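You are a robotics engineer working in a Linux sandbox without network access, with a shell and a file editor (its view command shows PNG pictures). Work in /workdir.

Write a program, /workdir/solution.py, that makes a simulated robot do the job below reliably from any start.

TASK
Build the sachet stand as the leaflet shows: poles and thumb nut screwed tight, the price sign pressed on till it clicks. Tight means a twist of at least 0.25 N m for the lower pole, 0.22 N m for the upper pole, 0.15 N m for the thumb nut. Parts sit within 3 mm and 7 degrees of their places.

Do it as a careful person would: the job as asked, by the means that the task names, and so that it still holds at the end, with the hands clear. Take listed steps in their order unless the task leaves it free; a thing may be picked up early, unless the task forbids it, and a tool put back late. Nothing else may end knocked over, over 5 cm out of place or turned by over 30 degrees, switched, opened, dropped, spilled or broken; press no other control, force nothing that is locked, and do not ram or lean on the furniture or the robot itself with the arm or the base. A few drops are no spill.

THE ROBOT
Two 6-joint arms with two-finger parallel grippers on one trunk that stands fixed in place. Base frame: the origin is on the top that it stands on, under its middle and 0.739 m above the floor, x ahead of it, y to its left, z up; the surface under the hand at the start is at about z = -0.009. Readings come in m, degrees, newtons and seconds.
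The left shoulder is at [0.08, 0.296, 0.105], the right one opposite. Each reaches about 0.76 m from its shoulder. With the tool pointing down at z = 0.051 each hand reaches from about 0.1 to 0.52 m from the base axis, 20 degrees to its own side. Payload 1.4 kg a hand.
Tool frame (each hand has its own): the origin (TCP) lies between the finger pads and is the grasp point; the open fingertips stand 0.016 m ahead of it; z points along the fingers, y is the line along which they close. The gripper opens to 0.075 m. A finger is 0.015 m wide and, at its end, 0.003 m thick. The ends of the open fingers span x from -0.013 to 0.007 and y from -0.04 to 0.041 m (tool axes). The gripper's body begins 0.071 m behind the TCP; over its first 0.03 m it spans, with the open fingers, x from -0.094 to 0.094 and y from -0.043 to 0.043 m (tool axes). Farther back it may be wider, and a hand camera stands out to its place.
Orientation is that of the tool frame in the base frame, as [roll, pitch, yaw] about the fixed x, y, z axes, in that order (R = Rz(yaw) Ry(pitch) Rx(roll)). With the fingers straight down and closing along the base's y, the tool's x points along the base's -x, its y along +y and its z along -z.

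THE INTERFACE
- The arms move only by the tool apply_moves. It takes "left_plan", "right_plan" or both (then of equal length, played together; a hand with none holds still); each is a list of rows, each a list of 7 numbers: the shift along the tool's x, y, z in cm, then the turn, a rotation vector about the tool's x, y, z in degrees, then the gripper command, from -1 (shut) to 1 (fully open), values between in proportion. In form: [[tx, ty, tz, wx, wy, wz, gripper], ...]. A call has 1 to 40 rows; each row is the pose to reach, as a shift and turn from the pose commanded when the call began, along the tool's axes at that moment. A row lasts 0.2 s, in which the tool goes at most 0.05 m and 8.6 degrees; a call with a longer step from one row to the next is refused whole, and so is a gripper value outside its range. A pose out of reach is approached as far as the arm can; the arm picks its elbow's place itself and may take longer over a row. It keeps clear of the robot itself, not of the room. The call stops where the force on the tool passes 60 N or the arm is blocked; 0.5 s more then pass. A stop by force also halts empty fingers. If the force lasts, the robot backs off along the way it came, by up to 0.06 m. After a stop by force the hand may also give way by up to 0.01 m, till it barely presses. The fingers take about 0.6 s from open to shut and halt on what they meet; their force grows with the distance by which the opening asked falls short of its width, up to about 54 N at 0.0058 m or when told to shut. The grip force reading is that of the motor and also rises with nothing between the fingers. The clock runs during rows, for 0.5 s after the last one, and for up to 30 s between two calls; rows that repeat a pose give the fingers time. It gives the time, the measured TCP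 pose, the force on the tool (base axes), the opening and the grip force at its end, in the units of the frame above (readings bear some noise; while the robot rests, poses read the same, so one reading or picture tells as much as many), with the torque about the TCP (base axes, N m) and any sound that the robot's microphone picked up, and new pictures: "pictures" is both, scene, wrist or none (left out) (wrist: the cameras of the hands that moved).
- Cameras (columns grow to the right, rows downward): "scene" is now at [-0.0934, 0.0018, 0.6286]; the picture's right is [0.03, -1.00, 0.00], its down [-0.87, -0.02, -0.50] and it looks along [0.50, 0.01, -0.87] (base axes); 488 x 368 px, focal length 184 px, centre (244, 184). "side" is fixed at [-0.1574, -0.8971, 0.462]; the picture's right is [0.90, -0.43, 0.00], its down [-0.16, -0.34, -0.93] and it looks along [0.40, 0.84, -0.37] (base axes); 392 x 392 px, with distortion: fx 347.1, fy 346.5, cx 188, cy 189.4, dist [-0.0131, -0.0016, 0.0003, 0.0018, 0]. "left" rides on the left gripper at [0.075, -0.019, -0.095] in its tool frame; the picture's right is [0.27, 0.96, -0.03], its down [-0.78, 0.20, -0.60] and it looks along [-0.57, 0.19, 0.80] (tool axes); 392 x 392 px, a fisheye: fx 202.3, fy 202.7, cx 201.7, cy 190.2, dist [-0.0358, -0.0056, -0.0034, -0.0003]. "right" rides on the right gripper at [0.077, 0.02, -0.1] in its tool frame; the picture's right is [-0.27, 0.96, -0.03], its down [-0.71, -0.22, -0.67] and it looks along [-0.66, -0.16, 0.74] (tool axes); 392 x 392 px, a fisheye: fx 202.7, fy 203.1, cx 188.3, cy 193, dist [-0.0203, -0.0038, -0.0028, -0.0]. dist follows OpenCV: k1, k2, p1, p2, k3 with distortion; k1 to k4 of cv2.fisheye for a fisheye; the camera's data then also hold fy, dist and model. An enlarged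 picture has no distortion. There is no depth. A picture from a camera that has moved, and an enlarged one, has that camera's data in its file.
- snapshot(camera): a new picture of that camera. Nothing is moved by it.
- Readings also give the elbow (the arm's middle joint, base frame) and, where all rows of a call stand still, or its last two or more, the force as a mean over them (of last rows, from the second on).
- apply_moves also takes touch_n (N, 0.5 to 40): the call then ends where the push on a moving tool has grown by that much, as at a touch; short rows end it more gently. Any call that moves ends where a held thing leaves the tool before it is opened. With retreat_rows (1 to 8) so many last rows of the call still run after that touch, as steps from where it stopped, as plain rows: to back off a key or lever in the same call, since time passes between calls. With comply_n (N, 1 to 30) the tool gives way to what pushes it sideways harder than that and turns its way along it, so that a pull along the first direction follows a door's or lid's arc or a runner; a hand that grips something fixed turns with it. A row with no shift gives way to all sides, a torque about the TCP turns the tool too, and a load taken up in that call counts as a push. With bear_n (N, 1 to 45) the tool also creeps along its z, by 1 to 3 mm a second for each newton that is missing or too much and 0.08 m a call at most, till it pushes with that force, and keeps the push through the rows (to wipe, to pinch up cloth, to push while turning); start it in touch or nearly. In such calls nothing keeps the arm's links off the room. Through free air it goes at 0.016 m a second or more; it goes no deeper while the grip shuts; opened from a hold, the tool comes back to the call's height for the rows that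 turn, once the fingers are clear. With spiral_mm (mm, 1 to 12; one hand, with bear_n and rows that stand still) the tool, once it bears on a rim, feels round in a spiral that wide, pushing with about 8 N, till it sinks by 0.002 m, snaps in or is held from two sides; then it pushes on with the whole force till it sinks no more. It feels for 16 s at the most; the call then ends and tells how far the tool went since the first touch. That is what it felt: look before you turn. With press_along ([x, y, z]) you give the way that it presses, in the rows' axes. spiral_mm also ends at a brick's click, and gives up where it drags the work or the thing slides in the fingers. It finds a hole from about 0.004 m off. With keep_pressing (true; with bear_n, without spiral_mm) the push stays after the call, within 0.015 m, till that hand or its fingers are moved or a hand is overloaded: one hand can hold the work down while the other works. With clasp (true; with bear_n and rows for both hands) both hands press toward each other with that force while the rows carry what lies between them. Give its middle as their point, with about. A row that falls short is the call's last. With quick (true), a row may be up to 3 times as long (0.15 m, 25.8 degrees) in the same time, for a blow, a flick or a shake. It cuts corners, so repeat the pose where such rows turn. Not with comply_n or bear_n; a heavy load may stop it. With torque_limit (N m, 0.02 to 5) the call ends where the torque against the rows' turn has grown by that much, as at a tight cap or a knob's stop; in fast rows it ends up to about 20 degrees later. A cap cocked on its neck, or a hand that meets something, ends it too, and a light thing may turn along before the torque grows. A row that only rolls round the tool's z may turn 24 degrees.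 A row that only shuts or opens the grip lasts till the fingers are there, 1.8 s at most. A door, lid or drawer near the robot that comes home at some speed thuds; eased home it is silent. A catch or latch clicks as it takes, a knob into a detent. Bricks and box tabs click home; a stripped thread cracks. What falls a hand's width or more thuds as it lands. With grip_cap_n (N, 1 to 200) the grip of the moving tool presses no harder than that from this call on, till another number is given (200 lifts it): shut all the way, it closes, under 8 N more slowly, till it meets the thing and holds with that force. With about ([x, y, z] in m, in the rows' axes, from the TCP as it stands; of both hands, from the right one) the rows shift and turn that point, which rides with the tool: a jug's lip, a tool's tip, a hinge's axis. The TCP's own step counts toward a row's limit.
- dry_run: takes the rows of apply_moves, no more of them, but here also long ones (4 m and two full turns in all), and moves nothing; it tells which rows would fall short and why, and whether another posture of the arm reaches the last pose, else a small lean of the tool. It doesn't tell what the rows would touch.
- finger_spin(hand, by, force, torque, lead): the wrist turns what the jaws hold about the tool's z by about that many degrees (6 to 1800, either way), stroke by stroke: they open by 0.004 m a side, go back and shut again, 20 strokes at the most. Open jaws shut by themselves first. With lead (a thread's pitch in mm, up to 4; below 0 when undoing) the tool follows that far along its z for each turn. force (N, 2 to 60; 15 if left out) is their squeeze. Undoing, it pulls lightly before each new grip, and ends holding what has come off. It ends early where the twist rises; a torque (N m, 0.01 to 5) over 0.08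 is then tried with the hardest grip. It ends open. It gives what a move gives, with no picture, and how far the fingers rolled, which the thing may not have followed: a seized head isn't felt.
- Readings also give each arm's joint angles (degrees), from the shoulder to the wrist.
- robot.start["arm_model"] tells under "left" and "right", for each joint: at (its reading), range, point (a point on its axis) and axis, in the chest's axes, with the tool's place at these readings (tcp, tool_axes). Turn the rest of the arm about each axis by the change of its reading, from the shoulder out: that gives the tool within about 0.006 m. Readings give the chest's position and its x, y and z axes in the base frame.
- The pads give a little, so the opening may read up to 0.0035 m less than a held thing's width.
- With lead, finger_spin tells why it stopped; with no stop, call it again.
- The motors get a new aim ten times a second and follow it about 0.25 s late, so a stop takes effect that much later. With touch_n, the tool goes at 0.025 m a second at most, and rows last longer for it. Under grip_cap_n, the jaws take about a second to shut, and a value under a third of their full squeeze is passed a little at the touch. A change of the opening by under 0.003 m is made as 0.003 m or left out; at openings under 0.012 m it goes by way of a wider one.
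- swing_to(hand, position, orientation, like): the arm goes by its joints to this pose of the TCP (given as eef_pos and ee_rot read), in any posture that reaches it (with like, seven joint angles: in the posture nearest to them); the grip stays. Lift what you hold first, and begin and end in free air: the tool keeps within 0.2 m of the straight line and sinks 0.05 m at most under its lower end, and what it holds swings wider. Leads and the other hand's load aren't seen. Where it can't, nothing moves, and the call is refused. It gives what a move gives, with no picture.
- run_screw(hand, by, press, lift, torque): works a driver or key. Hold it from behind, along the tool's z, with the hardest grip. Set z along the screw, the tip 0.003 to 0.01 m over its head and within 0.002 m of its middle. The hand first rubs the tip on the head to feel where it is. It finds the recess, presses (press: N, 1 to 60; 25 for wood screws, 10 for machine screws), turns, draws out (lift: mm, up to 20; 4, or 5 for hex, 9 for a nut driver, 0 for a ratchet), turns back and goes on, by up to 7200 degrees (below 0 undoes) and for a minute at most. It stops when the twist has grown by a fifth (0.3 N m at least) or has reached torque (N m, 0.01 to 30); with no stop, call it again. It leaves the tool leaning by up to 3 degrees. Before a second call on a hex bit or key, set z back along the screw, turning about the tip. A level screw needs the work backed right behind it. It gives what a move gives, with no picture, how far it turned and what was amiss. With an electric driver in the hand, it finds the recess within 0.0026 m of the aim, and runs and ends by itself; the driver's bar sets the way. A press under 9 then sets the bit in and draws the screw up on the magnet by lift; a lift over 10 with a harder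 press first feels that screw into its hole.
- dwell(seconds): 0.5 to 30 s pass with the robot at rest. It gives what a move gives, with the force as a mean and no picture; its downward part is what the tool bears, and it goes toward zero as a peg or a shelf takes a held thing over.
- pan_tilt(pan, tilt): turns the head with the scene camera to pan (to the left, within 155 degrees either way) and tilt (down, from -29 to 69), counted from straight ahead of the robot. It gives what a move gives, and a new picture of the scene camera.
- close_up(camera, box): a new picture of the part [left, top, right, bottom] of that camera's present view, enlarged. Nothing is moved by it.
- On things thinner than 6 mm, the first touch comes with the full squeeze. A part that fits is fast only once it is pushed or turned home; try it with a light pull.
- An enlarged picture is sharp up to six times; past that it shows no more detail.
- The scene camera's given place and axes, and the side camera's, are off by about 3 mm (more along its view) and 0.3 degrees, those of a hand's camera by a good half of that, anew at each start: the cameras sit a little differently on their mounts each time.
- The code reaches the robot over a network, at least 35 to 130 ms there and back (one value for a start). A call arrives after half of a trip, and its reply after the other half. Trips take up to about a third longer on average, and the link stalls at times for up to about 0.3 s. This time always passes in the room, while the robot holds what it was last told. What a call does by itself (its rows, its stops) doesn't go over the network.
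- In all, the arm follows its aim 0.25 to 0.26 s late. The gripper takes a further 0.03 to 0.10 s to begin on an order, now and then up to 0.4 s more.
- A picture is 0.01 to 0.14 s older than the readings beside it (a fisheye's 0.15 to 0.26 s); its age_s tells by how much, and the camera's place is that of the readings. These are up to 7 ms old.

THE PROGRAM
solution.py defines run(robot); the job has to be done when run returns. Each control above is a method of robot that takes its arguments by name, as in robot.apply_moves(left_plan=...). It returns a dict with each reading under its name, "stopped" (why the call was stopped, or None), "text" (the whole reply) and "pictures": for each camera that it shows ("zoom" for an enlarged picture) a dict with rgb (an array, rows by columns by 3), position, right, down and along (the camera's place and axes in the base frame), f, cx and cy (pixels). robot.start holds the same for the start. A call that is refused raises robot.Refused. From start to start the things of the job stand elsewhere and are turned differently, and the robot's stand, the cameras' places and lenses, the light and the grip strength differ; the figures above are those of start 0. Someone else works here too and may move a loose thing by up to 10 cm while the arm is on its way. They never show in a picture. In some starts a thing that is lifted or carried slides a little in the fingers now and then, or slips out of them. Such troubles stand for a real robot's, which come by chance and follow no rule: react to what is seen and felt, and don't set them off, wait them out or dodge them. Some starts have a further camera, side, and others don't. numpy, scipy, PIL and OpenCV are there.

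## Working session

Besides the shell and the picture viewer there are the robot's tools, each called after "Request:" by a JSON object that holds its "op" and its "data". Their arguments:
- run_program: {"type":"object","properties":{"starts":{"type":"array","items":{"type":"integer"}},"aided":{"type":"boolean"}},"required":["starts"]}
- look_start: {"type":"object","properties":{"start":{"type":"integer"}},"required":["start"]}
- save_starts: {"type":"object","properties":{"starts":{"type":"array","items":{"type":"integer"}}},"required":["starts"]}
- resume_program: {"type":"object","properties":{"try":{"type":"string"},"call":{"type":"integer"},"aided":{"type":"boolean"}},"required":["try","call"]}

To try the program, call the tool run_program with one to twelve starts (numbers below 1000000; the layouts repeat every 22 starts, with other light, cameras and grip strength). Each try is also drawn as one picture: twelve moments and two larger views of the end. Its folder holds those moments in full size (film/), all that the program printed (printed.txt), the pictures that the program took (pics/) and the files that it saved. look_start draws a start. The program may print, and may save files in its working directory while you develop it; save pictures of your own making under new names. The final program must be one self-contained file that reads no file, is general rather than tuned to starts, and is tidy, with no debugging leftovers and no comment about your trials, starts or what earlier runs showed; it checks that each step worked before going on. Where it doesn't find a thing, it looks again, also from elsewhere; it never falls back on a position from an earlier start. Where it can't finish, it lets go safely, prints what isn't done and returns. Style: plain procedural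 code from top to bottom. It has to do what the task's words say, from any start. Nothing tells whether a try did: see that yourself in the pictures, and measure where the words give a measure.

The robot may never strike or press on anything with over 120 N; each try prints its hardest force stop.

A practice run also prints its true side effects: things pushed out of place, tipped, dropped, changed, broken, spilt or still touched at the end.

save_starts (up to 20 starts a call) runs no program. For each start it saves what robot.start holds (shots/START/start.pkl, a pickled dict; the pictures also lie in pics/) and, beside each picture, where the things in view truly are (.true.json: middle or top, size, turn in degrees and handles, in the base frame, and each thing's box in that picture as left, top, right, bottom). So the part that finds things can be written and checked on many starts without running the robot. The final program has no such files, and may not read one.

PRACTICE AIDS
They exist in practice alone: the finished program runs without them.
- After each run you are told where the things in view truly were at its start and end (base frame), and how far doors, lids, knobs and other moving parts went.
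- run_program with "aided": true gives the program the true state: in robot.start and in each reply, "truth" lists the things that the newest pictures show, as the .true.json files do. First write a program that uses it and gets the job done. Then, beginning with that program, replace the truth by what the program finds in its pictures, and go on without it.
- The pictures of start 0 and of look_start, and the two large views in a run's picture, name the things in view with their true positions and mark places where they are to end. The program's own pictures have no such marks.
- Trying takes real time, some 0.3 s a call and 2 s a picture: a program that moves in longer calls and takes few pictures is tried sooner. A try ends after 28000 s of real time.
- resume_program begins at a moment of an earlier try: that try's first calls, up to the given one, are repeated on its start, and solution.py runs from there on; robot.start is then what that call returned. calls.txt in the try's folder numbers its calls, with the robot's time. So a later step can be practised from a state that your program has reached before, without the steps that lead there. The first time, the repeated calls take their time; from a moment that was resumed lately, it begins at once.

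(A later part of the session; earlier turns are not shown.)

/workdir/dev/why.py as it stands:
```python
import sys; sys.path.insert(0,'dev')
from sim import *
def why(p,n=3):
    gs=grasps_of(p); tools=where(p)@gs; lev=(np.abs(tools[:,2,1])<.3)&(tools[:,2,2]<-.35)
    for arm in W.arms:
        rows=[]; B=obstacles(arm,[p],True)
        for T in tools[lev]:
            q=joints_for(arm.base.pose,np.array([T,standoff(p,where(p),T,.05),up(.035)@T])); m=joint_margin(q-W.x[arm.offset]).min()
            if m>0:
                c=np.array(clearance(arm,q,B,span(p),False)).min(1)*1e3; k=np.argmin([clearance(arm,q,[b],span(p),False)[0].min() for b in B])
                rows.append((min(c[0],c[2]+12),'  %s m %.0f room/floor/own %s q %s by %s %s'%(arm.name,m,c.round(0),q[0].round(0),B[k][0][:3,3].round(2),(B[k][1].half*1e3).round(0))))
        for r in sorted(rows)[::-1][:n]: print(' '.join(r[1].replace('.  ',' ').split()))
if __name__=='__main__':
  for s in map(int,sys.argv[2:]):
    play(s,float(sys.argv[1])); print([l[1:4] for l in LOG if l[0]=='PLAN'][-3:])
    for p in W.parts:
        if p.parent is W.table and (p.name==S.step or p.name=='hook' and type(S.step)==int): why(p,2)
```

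```bash
cd /workdir && cat src/h_steps.py
```

```text
# ---------------------------------------------------------------- joining

TIP, SHOULDER, PITCH = 232.7, 210.6, 1.25
STACK = {
    "collar": Record(edges=(42, 32), seat=18, grasps=[low_pinch(0, 0, tilt, 10, 2.5) for tilt in (10, 20, 30)]),
    "lower pole": Record(edges=(42,), thread=38, seat=32, torque=0.25, grasps=[pinch(0, 58, 0, 10, 3)]),
    "upper pole": Record(edges=(116,), thread=112, seat=106, torque=0.22, grasps=[pinch(0, 57, 0, 35, 5)]),
    "hub": Record(edges=(TIP, SHOULDER), seat=180, grasps=[low_pinch(0, 0, 42, 9, 5)]),
    "cover": Record(edges=(TIP, SHOULDER), seat=202, grasps=[low_pinch(1, 0, 40, 12, 1)]),
    "nut": Record(edges=(TIP,), thread=220, seat=SHOULDER, torque=0.15, grasps=[low_pinch(1, 0, 40, 12, 3)]),
    "sign": Record(edges=(TIP,), seat=222.7, grasps=[low_pinch(0, 0, 41, 6, 6)]),
}
STIFFNESS = np.array([1.4, 1.4, 1.4, 0.175, 0.175, 0.175])  # N m per degree
MOUNTED = spread((0.3, 0.3, 0.5), (0.5, 0.5, 4))
HOVER = 0.02


def on_axis(height):
    """The foot's frame, raised to a height of the drawings."""
    return where(named("foot")) @ up(height * MM * size())


def height_of(part):
    return relation(part, named("foot"))[0][2, 3] / (MM * size())


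def stand():
    """The foot and all that is on it, from the bottom up."""
    built = [part for part in W.parts if part.parent is named("foot") or part.parent is named("hub")]
    return [named("foot")] + sorted(built, key=height_of)


def outward(arm):
    """The direction from the arm's base to the stand, in degrees about the foot's axis."""
    return heading((on_axis(0) - arm.base.pose)[:, 3]) - heading(on_axis(0)[:, 0])


def sight_stand(cameras, drift=0.3):
    """Measure the top of the stand, which may have drifted by so many mm. False if it wasn't there when last in view."""
    loosen(named("foot"), spread((drift, drift, 0), 0))
    tops = [part for part in stand() if part.name != "hook"][-2:]
    answers = [look(camera, part, draws=4) for camera in cameras for part in tops]
    W.stand_seen = True in answers or W.stand_seen and False not in answers
    return W.stand_seen


def find_stand():
    """Make sure of the stand's place from afar, and search for it if it has been moved."""
    if W.stand_seen and sight_stand([W.scene], 1):
        return True
    for arm in W.arms:
        travel(arm, lookout(arm, 0), 1)
    foot, hub, parts = named("foot"), named("hub"), stand()
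    before = foot.pose
    for part in parts:
        part.found = False
    found = search(foot, 6 if len(parts) < 4 else 1)
    for part in parts:
        part.found = True
    if not found:
        reset(foot, W.table, before, FRESH)
    if hub.parent is foot:
        loosen(hub, spread(0, (0, 0, 15)))
        look(W.scene, hub, draws=30)
    W.stand_seen = False
    W.stand_seen = sight_stand([W.scene]) or found
    return W.stand_seen


def hover(arm, part, goal):
    """Bring the held part to just over the pose that goal() gives, correcting by sight."""
    if not go_to(arm, up(HOVER) @ goal() @ inverse(part.pose)):
        return False
    for lift in (0.01, 0.003):
        if not check_grip(arm, part) or slid(part) or not sight_stand((arm.camera, W.scene)):
            return False
        look(W.scene, part)
        glide(arm, up(lift) @ goal() @ inverse(part.pose), 0.003, rest=2)
    return check_grip(arm, part)


def spiral(radius, rows=38, loops=3):
    """Small shifts that wind out to the radius and come back to the middle."""
    along = np.linspace(0, 1, rows)
    out, angle = radius * np.interp(along, [0, 0.1, 0.85, 1], [0, 0.4, 1, 0]), 2 * np.pi * (loops * along + W.random.uniform())
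    return np.array([shift(x, y, 0) for x, y in zip(out * np.cos(angle), out * np.sin(angle))])


def look_anew(arm, part, tool):
    """Lift the held part off what it has caught on, to this tool pose, and measure both again."""
    glide(arm, tool, 0.002, rest=2)
    if not check_grip(arm, part):
        return False
    look(W.scene, part)
    return sight_stand((arm.camera, W.scene), 1)


def pass_edge(arm, part, spin, edge):
    """Lower the held part over an edge of the stud, feeling round for the hole where it catches."""
    def tool(height):
        return on_axis(edge + height) @ spin @ inverse(part.pose)

    for attempt in range(8):
        if attempt % 2:
            trace(arm, spiral((2.5 + attempt / 2) * MM) @ tool(-4), free=False)
        elif attempt and not look_anew(arm, part, tool(3)):
            return False
        glide(arm, tool(-5.5), 0.002, free=False)
        dbg('EDGE', part.name, edge, attempt, rel(part, named('foot')), height_of(part))
        if height_of(part) < edge - 2.5:
            return holds(arm, part) or lose(part)
    return False


def rate_turns(arm, tool, angles, opening, lift=0.0):
    """Scores for a tool pose, given in the foot's frame, turned about the stand's axis by each of the angles."""
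    tools = on_axis(0) @ turn("z", angles) @ tool
    return rate(arm, tools, stand(), opening, up(lift) @ tools)


def stroke(arm, tool, opening, lift=0.0):
    """The longest run of such turns that the arm can make, clockwise."""
    angles = outward(arm) - heading(-tool[:, 0]) + np.arange(100, -101, -5)
    able = dict(zip(angles, rate_turns(arm, tool, angles, opening, lift) > 0))
    return np.array(max((list(run) for ok, run in itertools.groupby(angles, able.get) if ok), key=len, default=[]))


def thread_on(arm, part, choose):
    """Fetch a part and get it over the stud, turned by the angle that choose() gives. Returns that turn, or None."""
    job = STACK[part.name]
    if not fetch(arm, part, all_round(job.grasps)) or not find_stand():
        return None
    angles = stroke(arm, up(job.edges[0] * MM * size()) @ inverse(part.pose), span(part), HOVER)
    if not len(angles):
        put_away(arm)
        return None
    spin = turn("z", choose(angles))
    if hover(arm, part, lambda: on_axis(job.edges[0]) @ spin):
        if all(pass_edge(arm, part, spin, edge) for edge in job.edges):
            return spin
        glide(arm, up((job.edges[0] + 20 - height_of(part)) * MM) @ where(arm), 0.003, rest=2)
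    if not part.found and norm((where(part) - on_axis(0))[:2, 3]) < 0.008:
        look_on_stud(arm, part)
    return None


def look_on_stud(arm, part):
    """See whether a part that has left the fingers over the stud has come to ride on it."""
    job, spin = STACK[part.name], turn("z", heading(relation(part, named("foot"))[0][:, 0]))
    work_fingers(arm, span(part))
    withdraw(arm)
    for height in getattr(job, "thread", job.seat), job.edges[-1]:
        reset(part, named("foot"), up(height * MM * size()) @ spin, MOUNTED)
        part.found, part.play = True, MOUNTED
        if look(arm.camera, part, draws=6) and look(W.scene, part) is not False:
            return True
    return lose(part)


def middle_of(angles):
    return angles.mean()


def mount(arm, part, height):
    """Let go of a part that now rides on the stud."""
    spin = turn("z", heading(relation(part, named("foot"))[0][:, 0]))
    let_go(arm, part)
    reset(part, named("foot"), up(height * MM * size()) @ spin, MOUNTED)
    part.play = MOUNTED


def withdraw(arm):
    glide(arm, where(arm) @ shift(0, 0, -0.04), rest=2)


def reach_for(arm, parts, grasps):
    """Bring the open fingers round one of these parts of the stand, by the handiest of the grasps. Returns that part, or None."""
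    if not find_stand():
        return None
    choices = list(itertools.product(parts, grasps))
    part, grasp = choices[rate(arm, np.array([where(part) @ grasp for part, grasp in choices]), stand(), span(parts[0])).argmax()]
    set_opening(arm, span(part))
    near = go_to(arm, where(part) @ grasp @ up(-0.04)) and sight_stand([arm.camera])
    return part if near and glide(arm, where(part) @ grasp, 0.005) else None


def is_seated(arm, part):
    """Look at a mounted part, and tell whether it is down on its seat."""
    loosen(named("foot"), spread((0.7, 0.7, 0), 0))
    loosen(part, spread((0, 0, 1), 0))
    seen = sight_stand((arm.camera, W.scene)) or find_stand()
    dbg('HEIGHT', part.name, seen, height_of(part) - STACK[part.name].seat)
    return seen and height_of(part) < STACK[part.name].seat + 2.5


def slip_on(arm, name):
    """Put the collar, the hub or the cover on."""
    part, seat = named(name), STACK[name].seat
    if part.parent is not named("foot"):
        spin = thread_on(arm, part, middle_of)
        if spin is None:
            return False
        for _ in range(12):
            height = height_of(part)
            if height < seat + 1.5:
                break
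            tool = on_axis(max(height - 12, seat - 3)) @ spin @ inverse(part.pose)
            glide(arm, tool, 0.002, free=False)
            if height_of(part) > max(height - 2, seat + 1.5):
                trace(arm, spiral(2 * MM, 14, 1) @ tool, free=False)
        dbg('SEAT', height_of(part) - seat)
        if name == "hub":
            swivel(arm, wrapped(slot_place(arm) - heading(relation(part, named("foot"))[0][:, 0]), 60))
        mount(arm, part, seat if height_of(part) < seat + 3 else height_of(part))
        withdraw(arm)
    if is_seated(arm, part):
        return True
    attach(part, W.table, MOUNTED)
    return False


def swivel(arm, angle):
    """Turn the tool about the stand's axis."""
    tool = up(1 * MM) @ inverse(on_axis(0)) @ where(arm)
    return trace(arm, on_axis(0) @ turn("z", np.linspace(0, angle, int(abs(angle) / 4) + 2)) @ tool, free=False)


def twist(arm):
    """The torque that the tool feels about the stand's axis, against a clockwise turn."""
    lever = (where(arm) - on_axis(0))[:3, 3]
    return W.reply[arm.name + "_ft_torque"][2] + np.cross(lever, W.reply[arm.name + "_contact_force"])[2]


def bear(arm, tool, force):
    """Aim the motors so that the tool, held at this true pose, presses straight down the stand's axis with the force."""
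    q = joints_for(arm.base.pose, tool)
    axes, pivots = joint_axes(link_poses(arm.base.pose, q))
    lead = -force * np.cross(axes, on_axis(0)[:3, 3] - pivots)[:, 2] / STIFFNESS
    aim = np.clip(read_joints(arm, q) + lead, *JOINT_RANGE)
    return send(arm, link_poses(arm.nominal, np.linspace(joints_for(arm.nominal, arm.aim), aim, 3)[[1, 2, 2, 2]])[5])


def tighten(arm, torque):
    """With the hardest grip, turn on by single degrees till the twist is well over the torque. Returns the twist reached."""
    work_fingers(arm, 0, grip_cap_n=200)
    tool, twists = inverse(on_axis(0)) @ where(arm), []
    while len(twists) < 18 and sum(value > torque + 0.17 for value in twists) < 2 and max(twists, default=0) < torque + 0.25:
        bear(arm, on_axis(0) @ turn("z", -1 - len(twists)) @ tool, 8)
        twists.append(twist(arm))
    dbg('TIGHT', np.array(twists), W.reply[arm.name + "_contact_force"])
    bear(arm, where(arm), 0)
    return max(twists)


def run_down(arm, part):
    """Turn the part stroke by stroke with a light grip, which slips once it sits; then tighten it. True if it is tight."""
    job = STACK[part.name]
    for count in range(70):
        tool = up(height_of(part) * MM * size()) @ job.grasps[0]
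        angles = stroke(arm, tool, span(part))
        if len(angles) < 6:
            return False
        sits = count > 0 and twist(arm) > 0.18 or height_of(part) < job.seat - 0.8
        now = angles.mean() + wrapped(heading(-relation(arm, named("foot"))[0][:, 0]) - angles.mean())
        set_opening(arm, span(part))
        trace(arm, on_axis(0) @ turn("z", np.linspace(now, angles[0], int(abs(angles[0] - now) / 7) + 2)) @ tool, rest=2)
        if sits or count % 3 == 0:
            loosen(part, spread((0, 0, 0.4), (0, 0, 10)))
            if not sight_stand([arm.camera], 0.5) or height_of(part) > job.thread + 8:
                return False
        if sits and height_of(part) < job.seat + 2.5 and tighten(arm, job.torque) > job.torque + 0.1:
            let_go(arm, part)
            return True
        set_opening(arm, 0)
        trace(arm, on_axis(0) @ turn("z", angles) @ tool, free=False, grip_cap_n=17 if part.name == "nut" else 22)
        dbg('TWIST', count, round(twist(arm), 2), 'h', round(height_of(part) - job.seat, 1), len(angles))
        if arm.opening < width_of(part) / 2:
            return lose(part)
        swept = angles[0] - angles[-1]
        part.pose = up(-PITCH * MM * swept / 360) @ turn("z", -swept) @ part.pose
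    return False


def screw_on(arm, name):
    """Put a pole or the nut on its thread, run it down and tighten it."""
    part, job = named(name), STACK[name]
    if part.parent is not named("foot"):
        spin = thread_on(arm, part, lambda angles: angles[len(angles) // 8])
        if spin is None:
            return False
        glide(arm, on_axis(job.thread - 4) @ spin @ inverse(part.pose), 0.002, free=False)
        dbg('THREAD', height_of(part) - job.thread)
        tool = up((height_of(part) - 3) * MM * size()) @ spin @ inverse(part.pose)
        angles = stroke(arm, tool, span(part))
        angles = angles - 360 * np.round(angles[:1] / 360)
        trace(arm, on_axis(0) @ turn("z", np.r_[0, angles[angles < 0]]) @ tool, free=False)
        mount(arm, part, job.thread - 0.4)
    elif not reach_for(arm, [part], all_round(job.grasps)):
        return False
    tight = run_down(arm, part)
    work_fingers(arm, span(part), grip_cap_n=200)
    withdraw(arm)
    return tight and is_seated(arm, part)


def press_on(arm, name):
    """Put the sign on the stud and press harder and harder till it clicks."""
    part, seat = named(name), STACK[name].seat
    if part.parent is not named("foot"):
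        W.clicked = False
        spin = thread_on(arm, part, middle_of)
        if spin is None:
            return False
        glide(arm, on_axis(seat) @ spin @ inverse(part.pose), 0.002, free=False)
    elif reach_for(arm, [part], all_round(STACK[name].grasps)):
        work_fingers(arm, 0)
    else:
        return False
    tool = where(arm)
    for force in range(6, 40, 4):
        if W.clicked or not bear(arm, tool, force):
            break
        dbg('PRESS', force, rel(part, named('foot')), height_of(part))
    bear(arm, up(-1.5 * MM) @ tool, 0)
    mount(arm, part, seat + 2 * (not W.clicked))
    withdraw(arm)
    return is_seated(arm, part) and W.clicked


# ---------------------------------------------------------------- the hooks

HOOK_GRASP = low_pinch(23, 180, 36, 8, 3)
FLOOR, RIM = 4, 22


def pocket(slot, height):
    """A hook's pose in the hub's frame: in the slot at this angle, with its underside at this height."""
    return turn("z", slot) @ shift(19.55 * MM * size(), 0, height * MM * size())


def hook_tool():
    """The tool, in the foot's frame, that holds a hook over a slot along the foot's x."""
    return up(STACK["hub"].seat * MM * size()) @ pocket(0, RIM) @ leaning(1) @ HOOK_GRASP


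def slot_place(arm):
    """The angle about the foot's axis where a slot is filled, so that the hook can then bring the next slot there."""
    angles = stroke(arm, hook_tool(), 0.026, HOVER)
    return max(angles.mean() - 30, min(angles[-1] + 15, angles.mean())) if len(angles) else outward(arm) + 180


def free_slots():
    taken = [heading(part.pose[:, 0]) for part in W.parts if part.parent is named("hub")]
    return np.array([slot for slot in range(0, 360, 60) if all(abs(wrapped(slot - other)) > 30 for other in taken)])


def hub_angle():
    return heading(named("hub").pose[:, 0])


def leaning(share):
    """The tilt that lets one corner of a hook's head dip into its pocket first."""
    return turn("y", -8 * share) @ turn("x", -6 * share)


def rate_slots(arm):
    return rate_turns(arm, hook_tool(), hub_angle() + free_slots(), 0.026, HOVER)


def sink_hook(arm, hook, slot):
    """Work the held hook's head into the pocket under it and down to the floor."""
    hub = named("hub")

    def tool(height, share=0.0):
        return where(hub) @ pocket(slot, height) @ leaning(share) @ inverse(hook.pose)

    def depth():
        return relation(hook, hub)[0][2, 3] / (MM * size())

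    state = lambda: gap(np.eye(4), inverse(where(hub) @ pocket(slot, RIM)) @ where(hook)) / spread(1, 1)
    for attempt in range(6):
        glide(arm, tool(RIM - 3.5, 1), 0.002, free=False); dbg('HOOK down', state())
        trace(arm, spiral((2.5 + attempt / 3) * MM) @ tool(RIM - 3.5, 1), rest=2, free=False)
        loosen(hub, MOUNTED)
        if not check_grip(arm, hook):
            return False
        for camera in (arm.camera, W.scene):
            look(camera, hub, draws=4)
        dbg('HOOK wiggled', state())
        if depth() < RIM - 0.8:
            trace(arm, spiral(1.5 * MM, 24, 2) @ np.array([tool(RIM - 6 + 2 * share, share) for share in np.linspace(1, 0, 24)]), free=False)
            dbg('HOOK level', state())
            stuck = 0
            while depth() > FLOOR + 1.2 and stuck < 3:
                before = depth()
                trace(arm, spiral((1 + stuck) * MM, 12, 1) @ tool(max(before - 7, FLOOR - 4)), free=False)
                stuck += depth() > before - 1
                dbg('HOOK deeper', state())
            if check_grip(arm, hook) and depth() < FLOOR + 2.5:
                return True
        loosen(hub, MOUNTED)
        if not holds(arm, hook) or not look_anew(arm, hook, tool(RIM + 5, depth() > RIM - 2)) or slid(hook):
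            break
    glide(arm, up(0.02) @ where(arm), rest=2)
    return False


def bring_slot(arm):
    """With the hub in its grasp, the hand turns the nearest free slot to where it is filled, or as near as it can."""
    hub, reach = named("hub"), stroke(arm, relation(arm, named("foot"))[0], 0.026)
    if len(free_slots()) and len(reach):
        reach = reach - 360 * np.round(reach.mean() / 360)
        wanted = wrapped(slot_place(arm) - hub_angle() - free_slots())
        angle = np.clip(wanted[np.argmin(np.abs(wanted - reach.mean()))], reach[-1], reach[0])
        swivel(arm, angle)
        hub.pose = hub.pose @ turn("z", angle)
    loosen(hub, MOUNTED)


def turn_hub(arm):
    """Turn the hub by one of its hooks, or by its rim if it has none."""
    hooks = [part for part in W.parts if part.parent is named("hub")]
    part = reach_for(arm, hooks, [HOOK_GRASP]) if hooks else reach_for(arm, [named("hub")], all_round(STACK["hub"].grasps))
    if part:
        work_fingers(arm, 0)
        bring_slot(arm)
        let_go(arm, part)
        withdraw(arm)
        sight_stand((arm.camera, W.scene))


def urgency(hook):
    """A held hook goes in first, and then the one that is hardest to get at, since each hook on the hub takes room."""
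    if is_arm(hook.parent) or not hook.found:
        return 9 if hook.found else -9
    ease = max(rate_grasps(arm, hook, where(hook), grasps_of(hook)).max() for arm in W.arms)
    return 6 - ease if ease > 1 else ease


def hang(arm, count):
    """Drop hooks into the hub's slots till it has so many."""
    hub = named("hub")
    if len(free_slots()) <= 6 - count:
        return True
    for _ in range(4):
        if rate_slots(arm).max() < 0 and put_away(arm):
            turn_hub(arm)
    loose = [part for part in W.parts if part.name == "hook" and part.parent is not hub]
    hook = max(loose, key=urgency)
    if not fetch(arm, hook, HOOK_GRASP[None]) or not find_stand() or rate_slots(arm).max() < 0:
        return False
    off = np.abs(wrapped(hub_angle() + free_slots() - slot_place(arm)))
    slot = free_slots()[np.argmin(off + 360 * (rate_slots(arm) < 0))]
    if not hover(arm, hook, lambda: where(hub) @ pocket(slot, RIM + 1.3) @ leaning(1)) or not sink_hook(arm, hook, slot):
        return False
    reset(hook, hub, pocket(slot, FLOOR), spread((0.3, 0.3, 1), (1, 2, 1)))
    hook.play = spread(0.5, 2)
    bring_slot(arm)
    let_go(arm, hook)
    withdraw(arm)
    sight_stand((arm.camera, W.scene))
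    if not any([look(camera, hook, draws=4) for camera in (arm.camera, W.scene)]):
        return lose(hook)
    dbg('HOOK end', gap(np.eye(4), inverse(pocket(slot, FLOOR)) @ hook.pose) / spread(1, 1))
    return True


# ---------------------------------------------------------------- the job

STEPS = [(slip_on, "collar"), (screw_on, "lower pole"), (screw_on, "upper pole"), (slip_on, "hub"),
         *[(hang, count) for count in range(1, 7)], (slip_on, "cover"), (screw_on, "nut"), (press_on, "sign")]


def attempt(step, what):
    """One try at a step, by the arm that is nearer to the stand."""
    for arm in W.arms:
        arm.barred = []
    try:
        done = step(min(W.arms, key=lambda arm: norm((on_axis(0) - arm.base.pose)[:2, 3])), what)
    except W.robot.Refused as refusal:
        print("The robot refused a call:", refusal)
        return False
    dbg('STEP', what, done)
    return done


def finish():
    """Put down what the hands still hold, and take them clear."""
    for arm in W.arms:
        try:
            if put_away(arm):
                park(arm)
        except W.robot.Refused as refusal:
            print("The robot refused a call:", refusal)


def run(robot):
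    begin(robot)
    survey()
    left = list(STEPS)
    while left and named("foot").found and any(attempt(*left[0]) for _ in range(6)):
        left.pop(0)
    finish()
    for step, what in left:
        print("Not done:", f"hook {what}" if step is hang else what)
    if not left:
        print("The sachet stand is built.")
```

```bash
cd /workdir && ls dev runs && cat dev/wrap.py dev/e4.py dev/lib.py dev/sub.py dv par sim2
```

```text
dev:
an4.py
batch.py
batch2.py
blobpnp.py
e1.py
e2.py
e3.py
e4.py
fric.py
geo.py
hx.py
kin0.py
kin1.py
leads.py
lib.py
mosaic0.py
mot0.py
ov6.py
pans.py
selfc.py
sim.py
sub.py
t1.py
t5.py
t6.py
tf.py
tfoot.py
truthcam.py
why.py
why2.py
wrap.py

runs:
001_start0
003_start0
003_start1
003_start6
004_start1
004_start6
004_start8
005_start10
005_start6
006_start5
007_start0
007_start1
007_start10
007_start11
007_start2
007_start3
007_start4
007_start5
007_start6
007_start7
007_start8
007_start9
008_start6
008_start7
009_start0
010_start0
011_start0
012_start0
013_start0
014_start0
015_start0
015_start2
015_start6
016_start0
016_start2
016_start6
017_start0
017_start2
017_start6
018_start0
018_start2
018_start3
018_start6
019_start11
019_start3
019_start7
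019_start9
020_start22
020_start23
020_start24
020_start25
020_start26
020_start27
020_start28
020_start29
020_start30
020_start31
020_start32
020_start33

# ======== development wrapper ========
import pickle as _pk, time as _time, traceback as _tb, os as _os
np.set_printoptions(precision=2, suppress=True, linewidth=170)
D = Record(calls=0, zooms=0, log=None, truth={}, fits=0, events=[], t0=_time.time())
NAMES={'stand foot':'foot','collar':'collar','slotted hub':'hub','hook arm':'hook','hub cover':'cover','lower pole':'lower pole','upper pole':'upper pole','thumb nut':'nut','price sign':'sign'}
def dbg(*a):
    if D.log is None: D.log = open('dbg.txt', 'w')
    print('[%d]' % D.calls, *a, file=D.log, flush=True)
_STD = ('t:', 'left_', 'right_', 'chest', 'head', 'left joints', 'right joints')
class Spy:
    def __init__(self, robot):
        self._r, self.start, self.Refused = robot, robot.start, robot.Refused
    def __getattr__(self, name):
        def call(**kw):
            try: r = getattr(self._r, name)(**kw)
            except self.Refused as e:
                dbg('REFUSED', name, e); raise
            D.calls += 1; D.zooms += name == 'close_up'
            if name not in ('close_up', 'snapshot', 'dry_run'):
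                h = kw.get('hand') or ('left' if 'left_plan' in kw else 'right')
                extra = [l for l in r['text'].split('\n') if not l.startswith(_STD)]
                dbg('  ', name, {k: (len(v) if 'plan' in k else np.round(v, 2).tolist() if not isinstance(v, str) else v) for k, v in kw.items()}, 't', r['t'], r[h + '_eef_pos'], 'F', r[h + '_contact_force'], 'M', r[h + '_ft_torque'], 'w', r[h + '_grip_width'], r[h + '_grip_force'], *extra)
                D.events.append(('move', D.calls, {k: v for k, v in r.items() if k not in ('pictures', 'text', 'truth')}, {a.name: a.aim for a in W.arms}, name, kw))
            if name == 'dry_run' and 'every' not in r['text']: dbg('DRY', r['text'][:300].replace('\n', ' '))
            if r.get('truth'): D.last = r['truth']
            return r
        return call
_match = match
def match(view, part, play, draws=0):
    fit = _match(view, part, play, draws)
    if fit is None:
        dbg('fit', view.camera.name, part.name, None); return fit
    H, m = measurement(view.camera, part, fit)
    g = gap(relation(part, view.camera)[0], fit.pose)
    txt = '%s %s sup %.2f sh %.2f sur %.0f' % (view.camera.name, part.name, fit.support, fit.share, surprise(H, m))
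    dbg('fit', txt, 'mm', np.round(g[:3] / MM, 1), 'deg', np.round(g[3:] / DEG, 1))
    D.events.append(('fit', D.calls, view.camera.name, [p is part for p in W.parts].index(True) if any(p is part for p in W.parts) else -1, fit.pose, fit.rates, fit.misfit, fit.support, fit.share, size(), D.zooms - 1, part.name))
    if view.rgb.shape[1] < 500:
        im = np.clip(view.rgb * 1.3, 0, 255).astype(np.uint8)[..., ::-1].copy()
        for u, w in zip(fit.edges.pixels, fit.weight):
            cv2.circle(im, tuple(np.round(u * 16).astype(int).tolist()), 12, (255, 255, 255) if w > 0.3 else (255, 0, 255), -1, cv2.LINE_AA, 4)
        cv2.putText(im, '%d %s' % (D.calls, txt), (2, 12), 0, 0.42, (0, 255, 255), 1, cv2.LINE_AA)
        D.fits += 1; cv2.imwrite('fit_%04d_%03d.jpg' % (D.calls, D.fits % 1000), im)
    return fit
def checkpoint(name):
    robot, W.robot = W.robot, None
    _pk.dump((D.calls, dict(vars(W))), open('ck_%s.pkl' % name, 'wb')); W.robot = robot
    dbg('CHECKPOINT', name); print(name[:5], D.calls, end='; ')
def restore(robot, path):
    D.base, state = _pk.load(open(path, 'rb')); vars(W).update(state); W.robot = robot; D.calls = D.base
    for p in W.parts: p.kind = KINDS[p.name]; p.refuted = getattr(p, 'refuted', []); p.awry = getattr(p, 'awry', False); p.lost = getattr(p, 'lost', False)
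    for a in W.arms: a.gripped = a.grip; a.barred = getattr(a, 'barred', [])
    W.random = np.random.default_rng(0)
def truth(name=None, camera='scene'):
    T = W.robot.snapshot(camera=camera).get('truth', [])
    return [t for t in T if name is None or NAMES.get(t['name']) in name]
def tell(*names):
    for t in truth(names): dbg('TRUTH', t['name'], t['centre'], 'yaw', t['yaw'], 'tilt', t['tilt'], t['foot_top_z'])
def tpose(t, sc):
    k = KINDS[NAMES[t['name']]]; R = turn('z', t['yaw'])
    if t['tilt'] > 45: return shift(*t['centre'][:2], 0.0125 * sc) @ R @ turn('y', 90) @ shift(0, 0, -k.middle[2] * sc)
    return shift(*t['centre'][:2], 0) @ R @ shift(-k.middle[0] * sc, 0, 0)
def compare(T):
    for p in W.parts:
        c = carry(scaled(where(p)), p.kind.middle[None])[0]
        t = min([t for t in T if NAMES.get(t['name']) == p.name], key=lambda t: norm(c - t['centre']), default=None)
        if t and p.found: dbg('CMP', p.name, np.round((c - t['centre']) / MM, 1), 'yaw %.0f/%.0f' % (heading(where(p)[:, 0]), t['yaw']), 'tilt', t['tilt'])
_run = globals().get('run')
def run(robot):
    try: experiment(Spy(robot))
    except Exception: print(_tb.format_exc()[-200:]); dbg(_tb.format_exc())
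    _pk.dump(D.events, open('events.pkl', 'wb')); print('calls', D.calls, 'real s', round(_time.time() - D.t0))
def rel(part, base):
    A, B = where(part), where(base)
    return np.round(np.r_[(A[:3, 3] - B[:3, 3]) / MM, (A[:2, 2] - B[:2, 2]) / DEG, wrapped(heading(A[:, 0]) - heading(B[:, 0]))], 1)
_attempt, _scan, _survey, _search = attempt, scan, survey, search
def attempt(step, what):
    robot, W.robot = W.robot, None; _pk.dump((D.calls, dict(vars(W))), open('ck_%04d.pkl' % D.calls, 'wb')); W.robot = robot
    ok = _attempt(step, what)
    if not ok: print('x', what, D.calls, end='; ')
    return ok
def scan(view, spots, *a):
    robot, W.robot = W.robot, None; W.view = Record(**dict(vars(view), rgb=view.rgb.clip(0, 255).astype(np.uint8), slopes={})); _pk.dump((D.calls, dict(vars(W))), open('scan_%04d.pkl' % D.calls, 'wb')); W.robot = robot; del W.view
    return _scan(view, spots, *a)
def survey():
    _survey(); compare(truth()); dbg('size', size(), 'table', W.table.pose[2, 3])
def search(part, *a):
    c = D.calls; tell(part.name); ok = _search(part, *a); D.searches = getattr(D, 'searches', 0) + 1
    if D.searches < 8: print('s', part.name, c, int(ok), end='; ')
    assert D.searches < 25
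    return ok
def experiment(robot):
    _run(robot)
import glob,pickle,sys,os
import numpy as np, cv2
def load(upto='z'):
    G={}
    for f in sorted(glob.glob('/workdir/src/?_*.py')):
        if os.path.basename(f)[0]<=upto: exec(compile(open(f).read(),f,'exec'),G)
    return G
NAMES={'stand foot':'foot','collar':'collar','slotted hub':'hub','hook arm':'hook','hub cover':'cover','lower pole':'lower pole','upper pole':'upper pole','thumb nut':'nut','price sign':'sign'}
def true_scale(truth):
    N={'stand foot':[140,140,42],'hook arm':[74],'slotted hub':[58],'upper pole':[25,25,126.7],'lower pole':[25,25,84]}
    a=b=0
    for t in truth:
        for n,s in zip(N.get(t['name'],[]),t['size']): a+=n*s*1000;b+=n*n
    return a/b
def draw(view,fits,k=1.0,label=''):
    im=cv2.resize(np.clip(view.rgb*1.3,0,255).astype(np.uint8),None,fx=k,fy=k,interpolation=cv2.INTER_CUBIC)
    for fit in fits:
        if fit is None: continue
        for u,w in zip(fit.edges.pixels,fit.weight):
            cv2.circle(im,tuple(np.round(((u+.5)*k-.5)*16).astype(int)),14,(255,255,255) if w>0.3 else (255,0,255),-1,cv2.LINE_AA,4)
    cv2.putText(im,label,(2,12),0,0.42,(255,255,0),1,cv2.LINE_AA)
    return im
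def sheet(ims,cols,out='/workdir/tmp/a.png'):
    h=max(i.shape[0] for i in ims);w=max(i.shape[1] for i in ims)
    M=np.zeros((h*((len(ims)+cols-1)//cols),w*cols,3),np.uint8)
    for k,i in enumerate(ims): M[k//cols*h:k//cols*h+i.shape[0],k%cols*w:k%cols*w+i.shape[1]]=i
    cv2.imwrite(out,M[...,::-1])
def enh(rgb,k=1.0,p=(0.5,90)):
    g=np.log(rgb.astype(np.float32).mean(2)+10); lo,hi=np.percentile(g,p); g=np.clip((g-lo)/(hi-lo),0,1)*255
    return cv2.cvtColor(cv2.resize(g.astype(np.uint8),None,fx=k,fy=k,interpolation=cv2.INTER_CUBIC),cv2.COLOR_GRAY2RGB)
def sub(f,*pairs):
    s=open(f).read()
    for a,b in pairs:
        assert a in s,(f,a); s=s.replace(a,b)
    open(f,'w').write(s)
def setfn(f,text):
    """replace top-level functions by name (or append)"""
    import re
    s=open(f).read()
    for blk in re.split(r'\n\n\n(?=def )',text.strip('\n')):
        name=re.match(r'def (\w+)',blk).group(1)
        m=re.search(r'^def %s\(.*?(?=\n\n\n\S|\Z)'%name,s,re.S|re.M)
        s=(s[:m.start()]+blk+s[m.end():]) if m else s.rstrip('\n')+'\n\n\n'+blk
    open(f,'w').write(s.rstrip('\n')+'\n')
def movefn(f,name,before):
    import re
    s=open(f).read()
    m=re.search(r'^def %s\(.*?(?=\n\n\n\S|\n*\Z)'%name,s,re.S|re.M); blk=m.group(0)
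    s=s[:m.start()-3]+s[m.end():]
    i=s.index('def %s('%before); s=s[:i]+blk+'\n\n\n'+s[i:]
    open(f,'w').write(s.rstrip('\n')+'\n')
#!/bin/bash
# dv run from to [pattern]
f=$(ls -d /workdir/runs/$1*|head -1)/dbg.txt
awk -v a=$2 -v b=$3 '{n=substr($1,2)+0; if ($1 ~ /^\[/) k=n; if (k>=a && k<=b) print}' $f | grep -E "${4:-.}" | sed -E "s/apply_moves \{'(l|r)[a-z]*_plan': /mv \1 /; s/  +/ /g; s/, /,/g; s/\[ /[/g; s/ \]/]/g; s/([^0-9])0\.([0-9])/\1.\2/g" | cut -c1-${5:-260}
#!/bin/bash
s=$1; shift; cd /workdir; (python $s 0 "$@" > tmp/o0 2>&1 & python $s 1 "$@" > tmp/o1 2>&1; wait); cat tmp/o0 tmp/o1
#!/bin/bash
cd /workdir; m=$(( ($1+$2)/2 )); (timeout 560 python dev/sim.py $1 $m $3 > tmp/o1 2>&1 & timeout 560 python dev/sim.py $m $2 $3 > tmp/o2 2>&1; wait; for f in tmp/o1 tmp/o2; do grep -E '^[0-9]' $f; grep -vE '^[0-9]|\^' $f | tail -3; done | sed 's/np.float32//g' | cut -c1-300)
```

```bash
cd /workdir && cat dev/tf.py dev/pans.py dev/why2.py dev/t1.py; ls runs/020* | head -40
```

```text
from pans import *
for k in ALL[int(sys.argv[1])::2] if len(sys.argv)==2 else [a for a in ALL if any(s in str(a) for s in sys.argv[2:])][int(sys.argv[1])::2]:
    view,T=pan(k); t0=time.time(); [setattr(p,'lost',True) for p in W.parts if os.environ.get('LOST')]; scan(view,table_spots()); out='%s t%.0f miss %s awry %s | '%(str(k)[5:-14] or k,time.time()-t0,[p.name for p in W.parts if not p.found],[p.name for p in W.parts if p.awry])
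    for n in KINDS:
        o=[l for l in LOG if l[0]=='OPTION' and l[1]==n]; acc=[l for l in o if l[-1]]
        out+='%s %.2f '%(n[:3],min([l[2] for l in acc],default=0))
    print(out.replace('0.','.'),flush=True)
    for p in W.parts:
        if p.found and T:
            m=place_of(p,where(p)); t=min([t for t in T if NAMES.get(t['name'])==p.name],key=lambda t:norm(m-t['centre']),default=None)
            if t is None or norm((m-t['centre'])[:2])>.016 or (t['tilt']>45)!=(where(p)[2,2]<.5) or p.name=='hook' and abs(wrapped(heading(where(p)[:,0])-t['yaw']))>6: print('   BAD',p.name,m,round(where(p)[2,2],1),round(heading(where(p)[:,0])),t and (t['centre'],t['yaw'],t['tilt']))
import sys,time,glob,re; sys.path.insert(0,'dev')
from lib import *
from mosaic0 import mosaic
G=load(); globals().update(G); np.set_printoptions(precision=3,suppress=True,linewidth=170)
LOG=[]; G['dbg']=lambda *a: LOG.append(a)
def pan(k):
    """set W up for panorama k (int: run 007, str: scan pickle); returns view, truth"""
    LOG.clear()
    if isinstance(k,int):
        s,park_,c,tiles,log=pickle.load(open(f'runs/007_start{k}/log.pkl','rb'))
        begin(Record(start=s))
        for a in W.arms: note_joints(a,joints_for(a.nominal,read_pose(park_,a.name))); a.opening=park_[a.name+'_grip_width']
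        W.head.pose=lens_pose(tiles[0]); view=developed(W.scene,mosaic(c,tiles)); map_room(view)
        return view,park_.get('truth') or c.get('truth') or s['truth']
    n,state=pickle.load(open(k,'rb')); vars(W).update(state)
    for p in W.parts: p.kind=KINDS[p.name]; p.refuted=getattr(p,'refuted',[]); p.awry=False; p.lost=getattr(p,'lost',False)
    v=W.view; v.rgb=v.rgb.astype(np.float32)
    return v,state.get('truth')
ALL=list(range(12))+sorted(glob.glob('runs/*/scan_0011.pkl'))
import sys; sys.path.insert(0,'dev')
exec(open('solution.py').read())
exec(open('dev/why.py').read().split("from sim import *")[1].split("if __name__")[0])
dbg=print
restore(None,sys.argv[1])
for a in W.arms: a.barred=[]
xy=np.array(sys.argv[2:4],float); p=min([p for p in W.parts if p.found],key=lambda p:norm(place_of(p,where(p))[:2]-xy))
print(p.name,where(p)[:3,3].round(3),heading(where(p)[:,0]),tilt_of(p,where(p)),[a.base.pose[:3,3].round(3).tolist() for a in W.arms]); why(p)
from pans import *
view,T=pan(sys.argv[1]); 
for p in missing(): p.lost=True
ms=missing(); scan(view,table_spots())
for l in LOG:
    if l[0]=='OPTION': print(*l)
ims=[]
for p in ms:
    if p.found:
        fit=match(view,p,LYING); u=fit.edges.pixels.mean(0).astype(int); im=draw(view,[fit],4.0)
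        ims.append(im[max(0,4*u[1]-300):4*u[1]+300,max(0,4*u[0]-300):4*u[0]+300])
sheet(ims or [view.rgb.clip(0,255).astype(np.uint8)],3)
runs/020_start22:
calls.txt
dbg.txt
events.pkl
film
film.png
pics
printed.txt
solution.py

runs/020_start23:
calls.txt
ck_0062.pkl
ck_0097.pkl
ck_0216.pkl
ck_0318.pkl
ck_0372.pkl
ck_0446.pkl
ck_0490.pkl
ck_0564.pkl
ck_0622.pkl
ck_0696.pkl
ck_0760.pkl
ck_0813.pkl
ck_0910.pkl
dbg.txt
events.pkl
film
film.png
fit_0016_001.jpg
fit_0017_002.jpg
fit_0018_003.jpg
fit_0019_004.jpg
fit_0023_005.jpg
fit_0024_006.jpg
fit_0025_007.jpg
fit_0026_008.jpg
fit_0028_009.jpg
fit_0029_010.jpg
fit_0030_011.jpg
```

```bash
cd /workdir && for s in 25 27 30 31 33 23 29 32; do echo == $s; ./dv 020_start$s 0 400 'fit (left|right) lower pole|PLAN lower|OPTION lower.*True' 130 | head -9; done; ls runs/020_start25/pics | head -20
```

```text
== 25
[11] OPTION lower pole .73 [.32 .33 .01] 57 [-1. 0. 0.] False True
[89] PLAN lower pole 3.6 left -.17 [.28 .27 .01 0.]
[95] fit left lower pole sup .75 sh 1.00 sur 1 mm [.7 -.1 .1] deg [-.2 .4 .5]
[97] fit left lower pole sup .78 sh 1.00 sur 2 mm [-.4 .7 1.3] deg [.2 -0. .1]
[102] fit left lower pole sup .43 sh .58 sur 2 mm [-0. -1. 2.5] deg [-2.5 -.9 .1]
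[104] fit left lower pole sup .49 sh .57 sur 14 mm [1.3 -2.5 7.4] deg [-6.8 -3.3 -0.]
[112] fit left lower pole sup .71 sh 1.00 sur 4 mm [-2.8 -.1 1.2] deg [.1 .3 -.7]
[112] PLAN lower pole 4.6 left -.42 [.42 .31 -0. 1.]
[117] fit left lower pole sup .67 sh 1.00 sur 13 mm [-.6 .2 -1.6] deg [-.2 .1 .1]
== 27
[11] OPTION lower pole .75 [.52 -.01 .01] -42 [-1. 0. 0.] False True
[194] PLAN lower pole 2.6 right .17 [.31 -.02 .01 0.]
[204] fit right lower pole sup .67 sh .83 sur 1 mm [.4 .1 -1.8] deg [-.1 0. -.2]
[206] fit right lower pole sup .72 sh 1.00 sur 1 mm [0. .1 1.2] deg [.1 -.3 -.1]
[210] fit right lower pole sup .46 sh .59 sur 2 mm [.5 -.2 1.8] deg [2.1 .6 .1]
[212] fit right lower pole sup .53 sh .59 sur 0 mm [-.1 .1 1.4] deg [.2 -.3 -.1]
[220] fit right lower pole sup .64 sh .82 sur 5 mm [1.5 -1.4 -.4] deg [-.3 .4 -.5]
[220] PLAN lower pole 4.4 right -.57 [.15 .06 -.01 1.]
[225] fit right lower pole sup .50 sh 1.00 sur 2 mm [-1. 1.6 .4] deg [0. -.3 -.1]
== 30
[11] OPTION lower pole .71 [.21 -.16 .01] 29 [-1. 0. 0.] False True
[94] PLAN lower pole 3.8 left -.5 [.41 .28 -0. 1.]
[99] fit left lower pole sup .42 sh 1.00 sur 29 mm [.9 -4. 4.3] deg [0. .5 .3]
[101] fit left lower pole sup .27 sh 1.00 sur 17 mm [.4 2.3 .1] deg [.4 -.5 1.3]
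[112] OPTION lower pole .71 [.21 -.15 .03] 127 [-.77 .61 -.2] True True
[112] PLAN lower pole 2.2 right .5 [.23 -.12 .01 0.]
[119] fit right lower pole sup .32 sh 1.00 sur 162 mm [-11.4 -.3 -.4] deg [6.7 -2.5 -19.8]
[121] fit right lower pole sup .25 sh 1.00 sur 15 mm [-1.2 -2.6 4.6] deg [-6.8 -7.2 -21.2]
[132] OPTION lower pole .71 [.21 -.15 .03] 134 [-.85 .48 -.21] True True
== 31
[11] OPTION lower pole .69 [.28 .24 .01] 8 [-1. 0. 0.] False True
[129] PLAN lower pole 3.6 left -.17 [.24 .27 .01 0.]
[137] fit left lower pole sup .30 sh 1.00 sur 5 mm [3.8 -2.6 -.7] deg [.8 -.3 0.]
[148] OPTION lower pole .68 [.28 .24 .02] -115 [-.98 -.18 -.13] True True
[148] PLAN lower pole 3.4 left .17 [.31 .15 .01 0.]
[157] fit left lower pole sup .45 sh 1.00 sur 5 mm [4. -2.8 4.2] deg [1.8 -5.5 -7.3]
[159] fit left lower pole sup .53 sh 1.00 sur 1 mm [-.5 1.5 -1.1] deg [1. .6 .7]
[165] fit left lower pole sup .44 sh .63 sur 3 mm [-.2 -.3 1.5] deg [-1.6 2.8 1.5]
[167] fit left lower pole sup .52 sh .63 sur 1 mm [0. -.3 1.2] deg [.2 -1.7 -3.4]
== 33
[11] OPTION lower pole .73 [.44 .04 .01] 96 [-1. 0. 0.] False True
[96] PLAN lower pole 4.4 left -.5 [.32 .3 -.01 1.]
[100] fit left lower pole sup .41 sh 1.00 sur 75 mm [4.3 -6.5 3.9] deg [-.3 .4 .1]
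[111] OPTION lower pole .62 [.47 .12 .01] -86 [-1. 0. 0.] False True
[152] PLAN lower pole none
[152] PLAN lower pole none
[152] PLAN lower pole none
[152] PLAN lower pole none
[152] PLAN lower pole none
== 23
[11] OPTION lower pole .75 [.27 .23 .01] -79 [-1. 0. 0.] False True
[97] PLAN lower pole 4.5 right -.64 [.35 -.23 -0. 1.]
[103] fit right lower pole sup .69 sh 1.00 sur 3 mm [2.6 .2 -2.3] deg [-.1 .3 .4]
[105] fit right lower pole sup .58 sh .78 sur 1 mm [.4 1. -1.5] deg [-.3 .1 -.1]
[109] fit right lower pole sup .53 sh .86 sur 1 mm [-.2 .5 -2.5] deg [-.4 -.3 -1.6]
[112] fit right lower pole sup .66 sh .86 sur 1 mm [.1 .2 -2.2] deg [0. -0. 0.]
[120] fit right lower pole sup .71 sh 1.00 sur 1 mm [-.2 .8 -2.2] deg [.7 .1 5.9]
[120] PLAN lower pole 5.0 right -.98 False
[125] fit right lower pole sup .66 sh 1.00 sur 1 mm [-0. .2 -1.] deg [.6 4.5 -3.1]
== 29
[11] OPTION lower pole .75 [.29 .32 .01] -39 [-1. 0. 0.] False True
[88] PLAN lower pole 3.3 left .5 [.23 -.08 .01 0.]
[92] fit left lower pole sup .77 sh 1.00 sur 6 mm [.9 -2.1 -1.6] deg [-0. -0. -.5]
[94] fit left lower pole sup .77 sh 1.00 sur 1 mm [.2 -.2 -.9] deg [-.4 .2 .3]
[98] fit left lower pole sup .77 sh .79 sur 0 mm [-.5 -.4 -.4] deg [-.3 .1 -.2]
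[100] fit left lower pole sup .81 sh .79 sur 0 mm [0. 0. -.3] deg [-.2 -.4 -.1]
[107] fit left lower pole sup .66 sh 1.00 sur 3 mm [-3.5 -2.2 -.9] deg [-.1 .3 .3]
[107] PLAN lower pole 4.6 right -.42 [.27 -.08 -.01 1.]
[117] fit right lower pole sup .49 sh 1.00 sur 9 mm [-4.6 -.2 1.] deg [-.1 -.9 -.7]
== 32
[11] OPTION lower pole .72 [.37 .32 .01] 75 [-1. 0. 0.] False True
[120] PLAN lower pole 4.5 left -.42 [.34 -.23 -0. 1.]
[129] fit left lower pole sup .40 sh 1.00 sur 11 mm [2.7 -2.1 -1.3] deg [-.2 .4 .1]
[131] fit left lower pole sup .53 sh 1.00 sur 6 mm [1.1 .2 -.9] deg [-.1 -.2 .4]
[135] fit left lower pole sup .82 sh .77 sur 0 mm [.5 -.1 -.8] deg [1.2 -1.3 -.2]
[138] fit left lower pole sup .80 sh .77 sur 0 mm [-0. -.5 1.] deg [-.4 -1.3 -.5]
[145] fit left lower pole sup .76 sh 1.00 sur 0 mm [-.9 1.2 -.5] deg [-.1 .1 -.1]
[145] PLAN lower pole 5.0 right -.98 False
[152] fit right lower pole sup .58 sh 1.00 sur 1 mm [-1.3 .5 -.2] deg [0. -1.1 .8]
000_left.json
000_left.png
000_right.json
000_right.png
000_scene.json
000_scene.png
000_side.json
000_side.png
004_scene.json
004_scene.png
005_zoom.json
005_zoom.png
006_zoom.json
006_zoom.png
007_zoom.json
007_zoom.png
008_zoom.json
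008_zoom.png
009_zoom.json
009_zoom.png
```

```bash
cd /workdir && cat mont.py; shopt -s nullglob; python mont.py tmp/a.png 4 1 runs/020_start25/fit_0095* runs/020_start25/fit_0097* runs/020_start27/fit_0204* runs/020_start27/fit_0206* runs/020_start30/fit_0099* runs/020_start30/fit_0101* runs/020_start31/fit_0137* runs/020_start33/fit_0100* runs/020_start23/fit_0103* runs/020_start29/fit_0092* runs/020_start32/fit_0129* runs/020_start32/fit_0131*
```

```text
import sys
from PIL import Image, ImageDraw
def mont(out, files, cols, scale=1.0):
    ims=[Image.open(f).convert('RGB') for f in files]
    w=max(i.width for i in ims);h=max(i.height for i in ims)
    rows=(len(ims)+cols-1)//cols
    M=Image.new('RGB',(w*cols,h*rows))
    for k,i in enumerate(ims):
        d=ImageDraw.Draw(i); d.text((2,i.height-12),files[k].split('/')[-1],fill=(255,255,0))
        M.paste(i,((k%cols)*w,(k//cols)*h))
    if scale!=1: M=M.resize((int(M.width*scale),int(M.height*scale)),Image.LANCZOS)
    M.save(out)
if __name__=='__main__':
    mont(sys.argv[1], sys.argv[4:], int(sys.argv[2]), float(sys.argv[3]))
```

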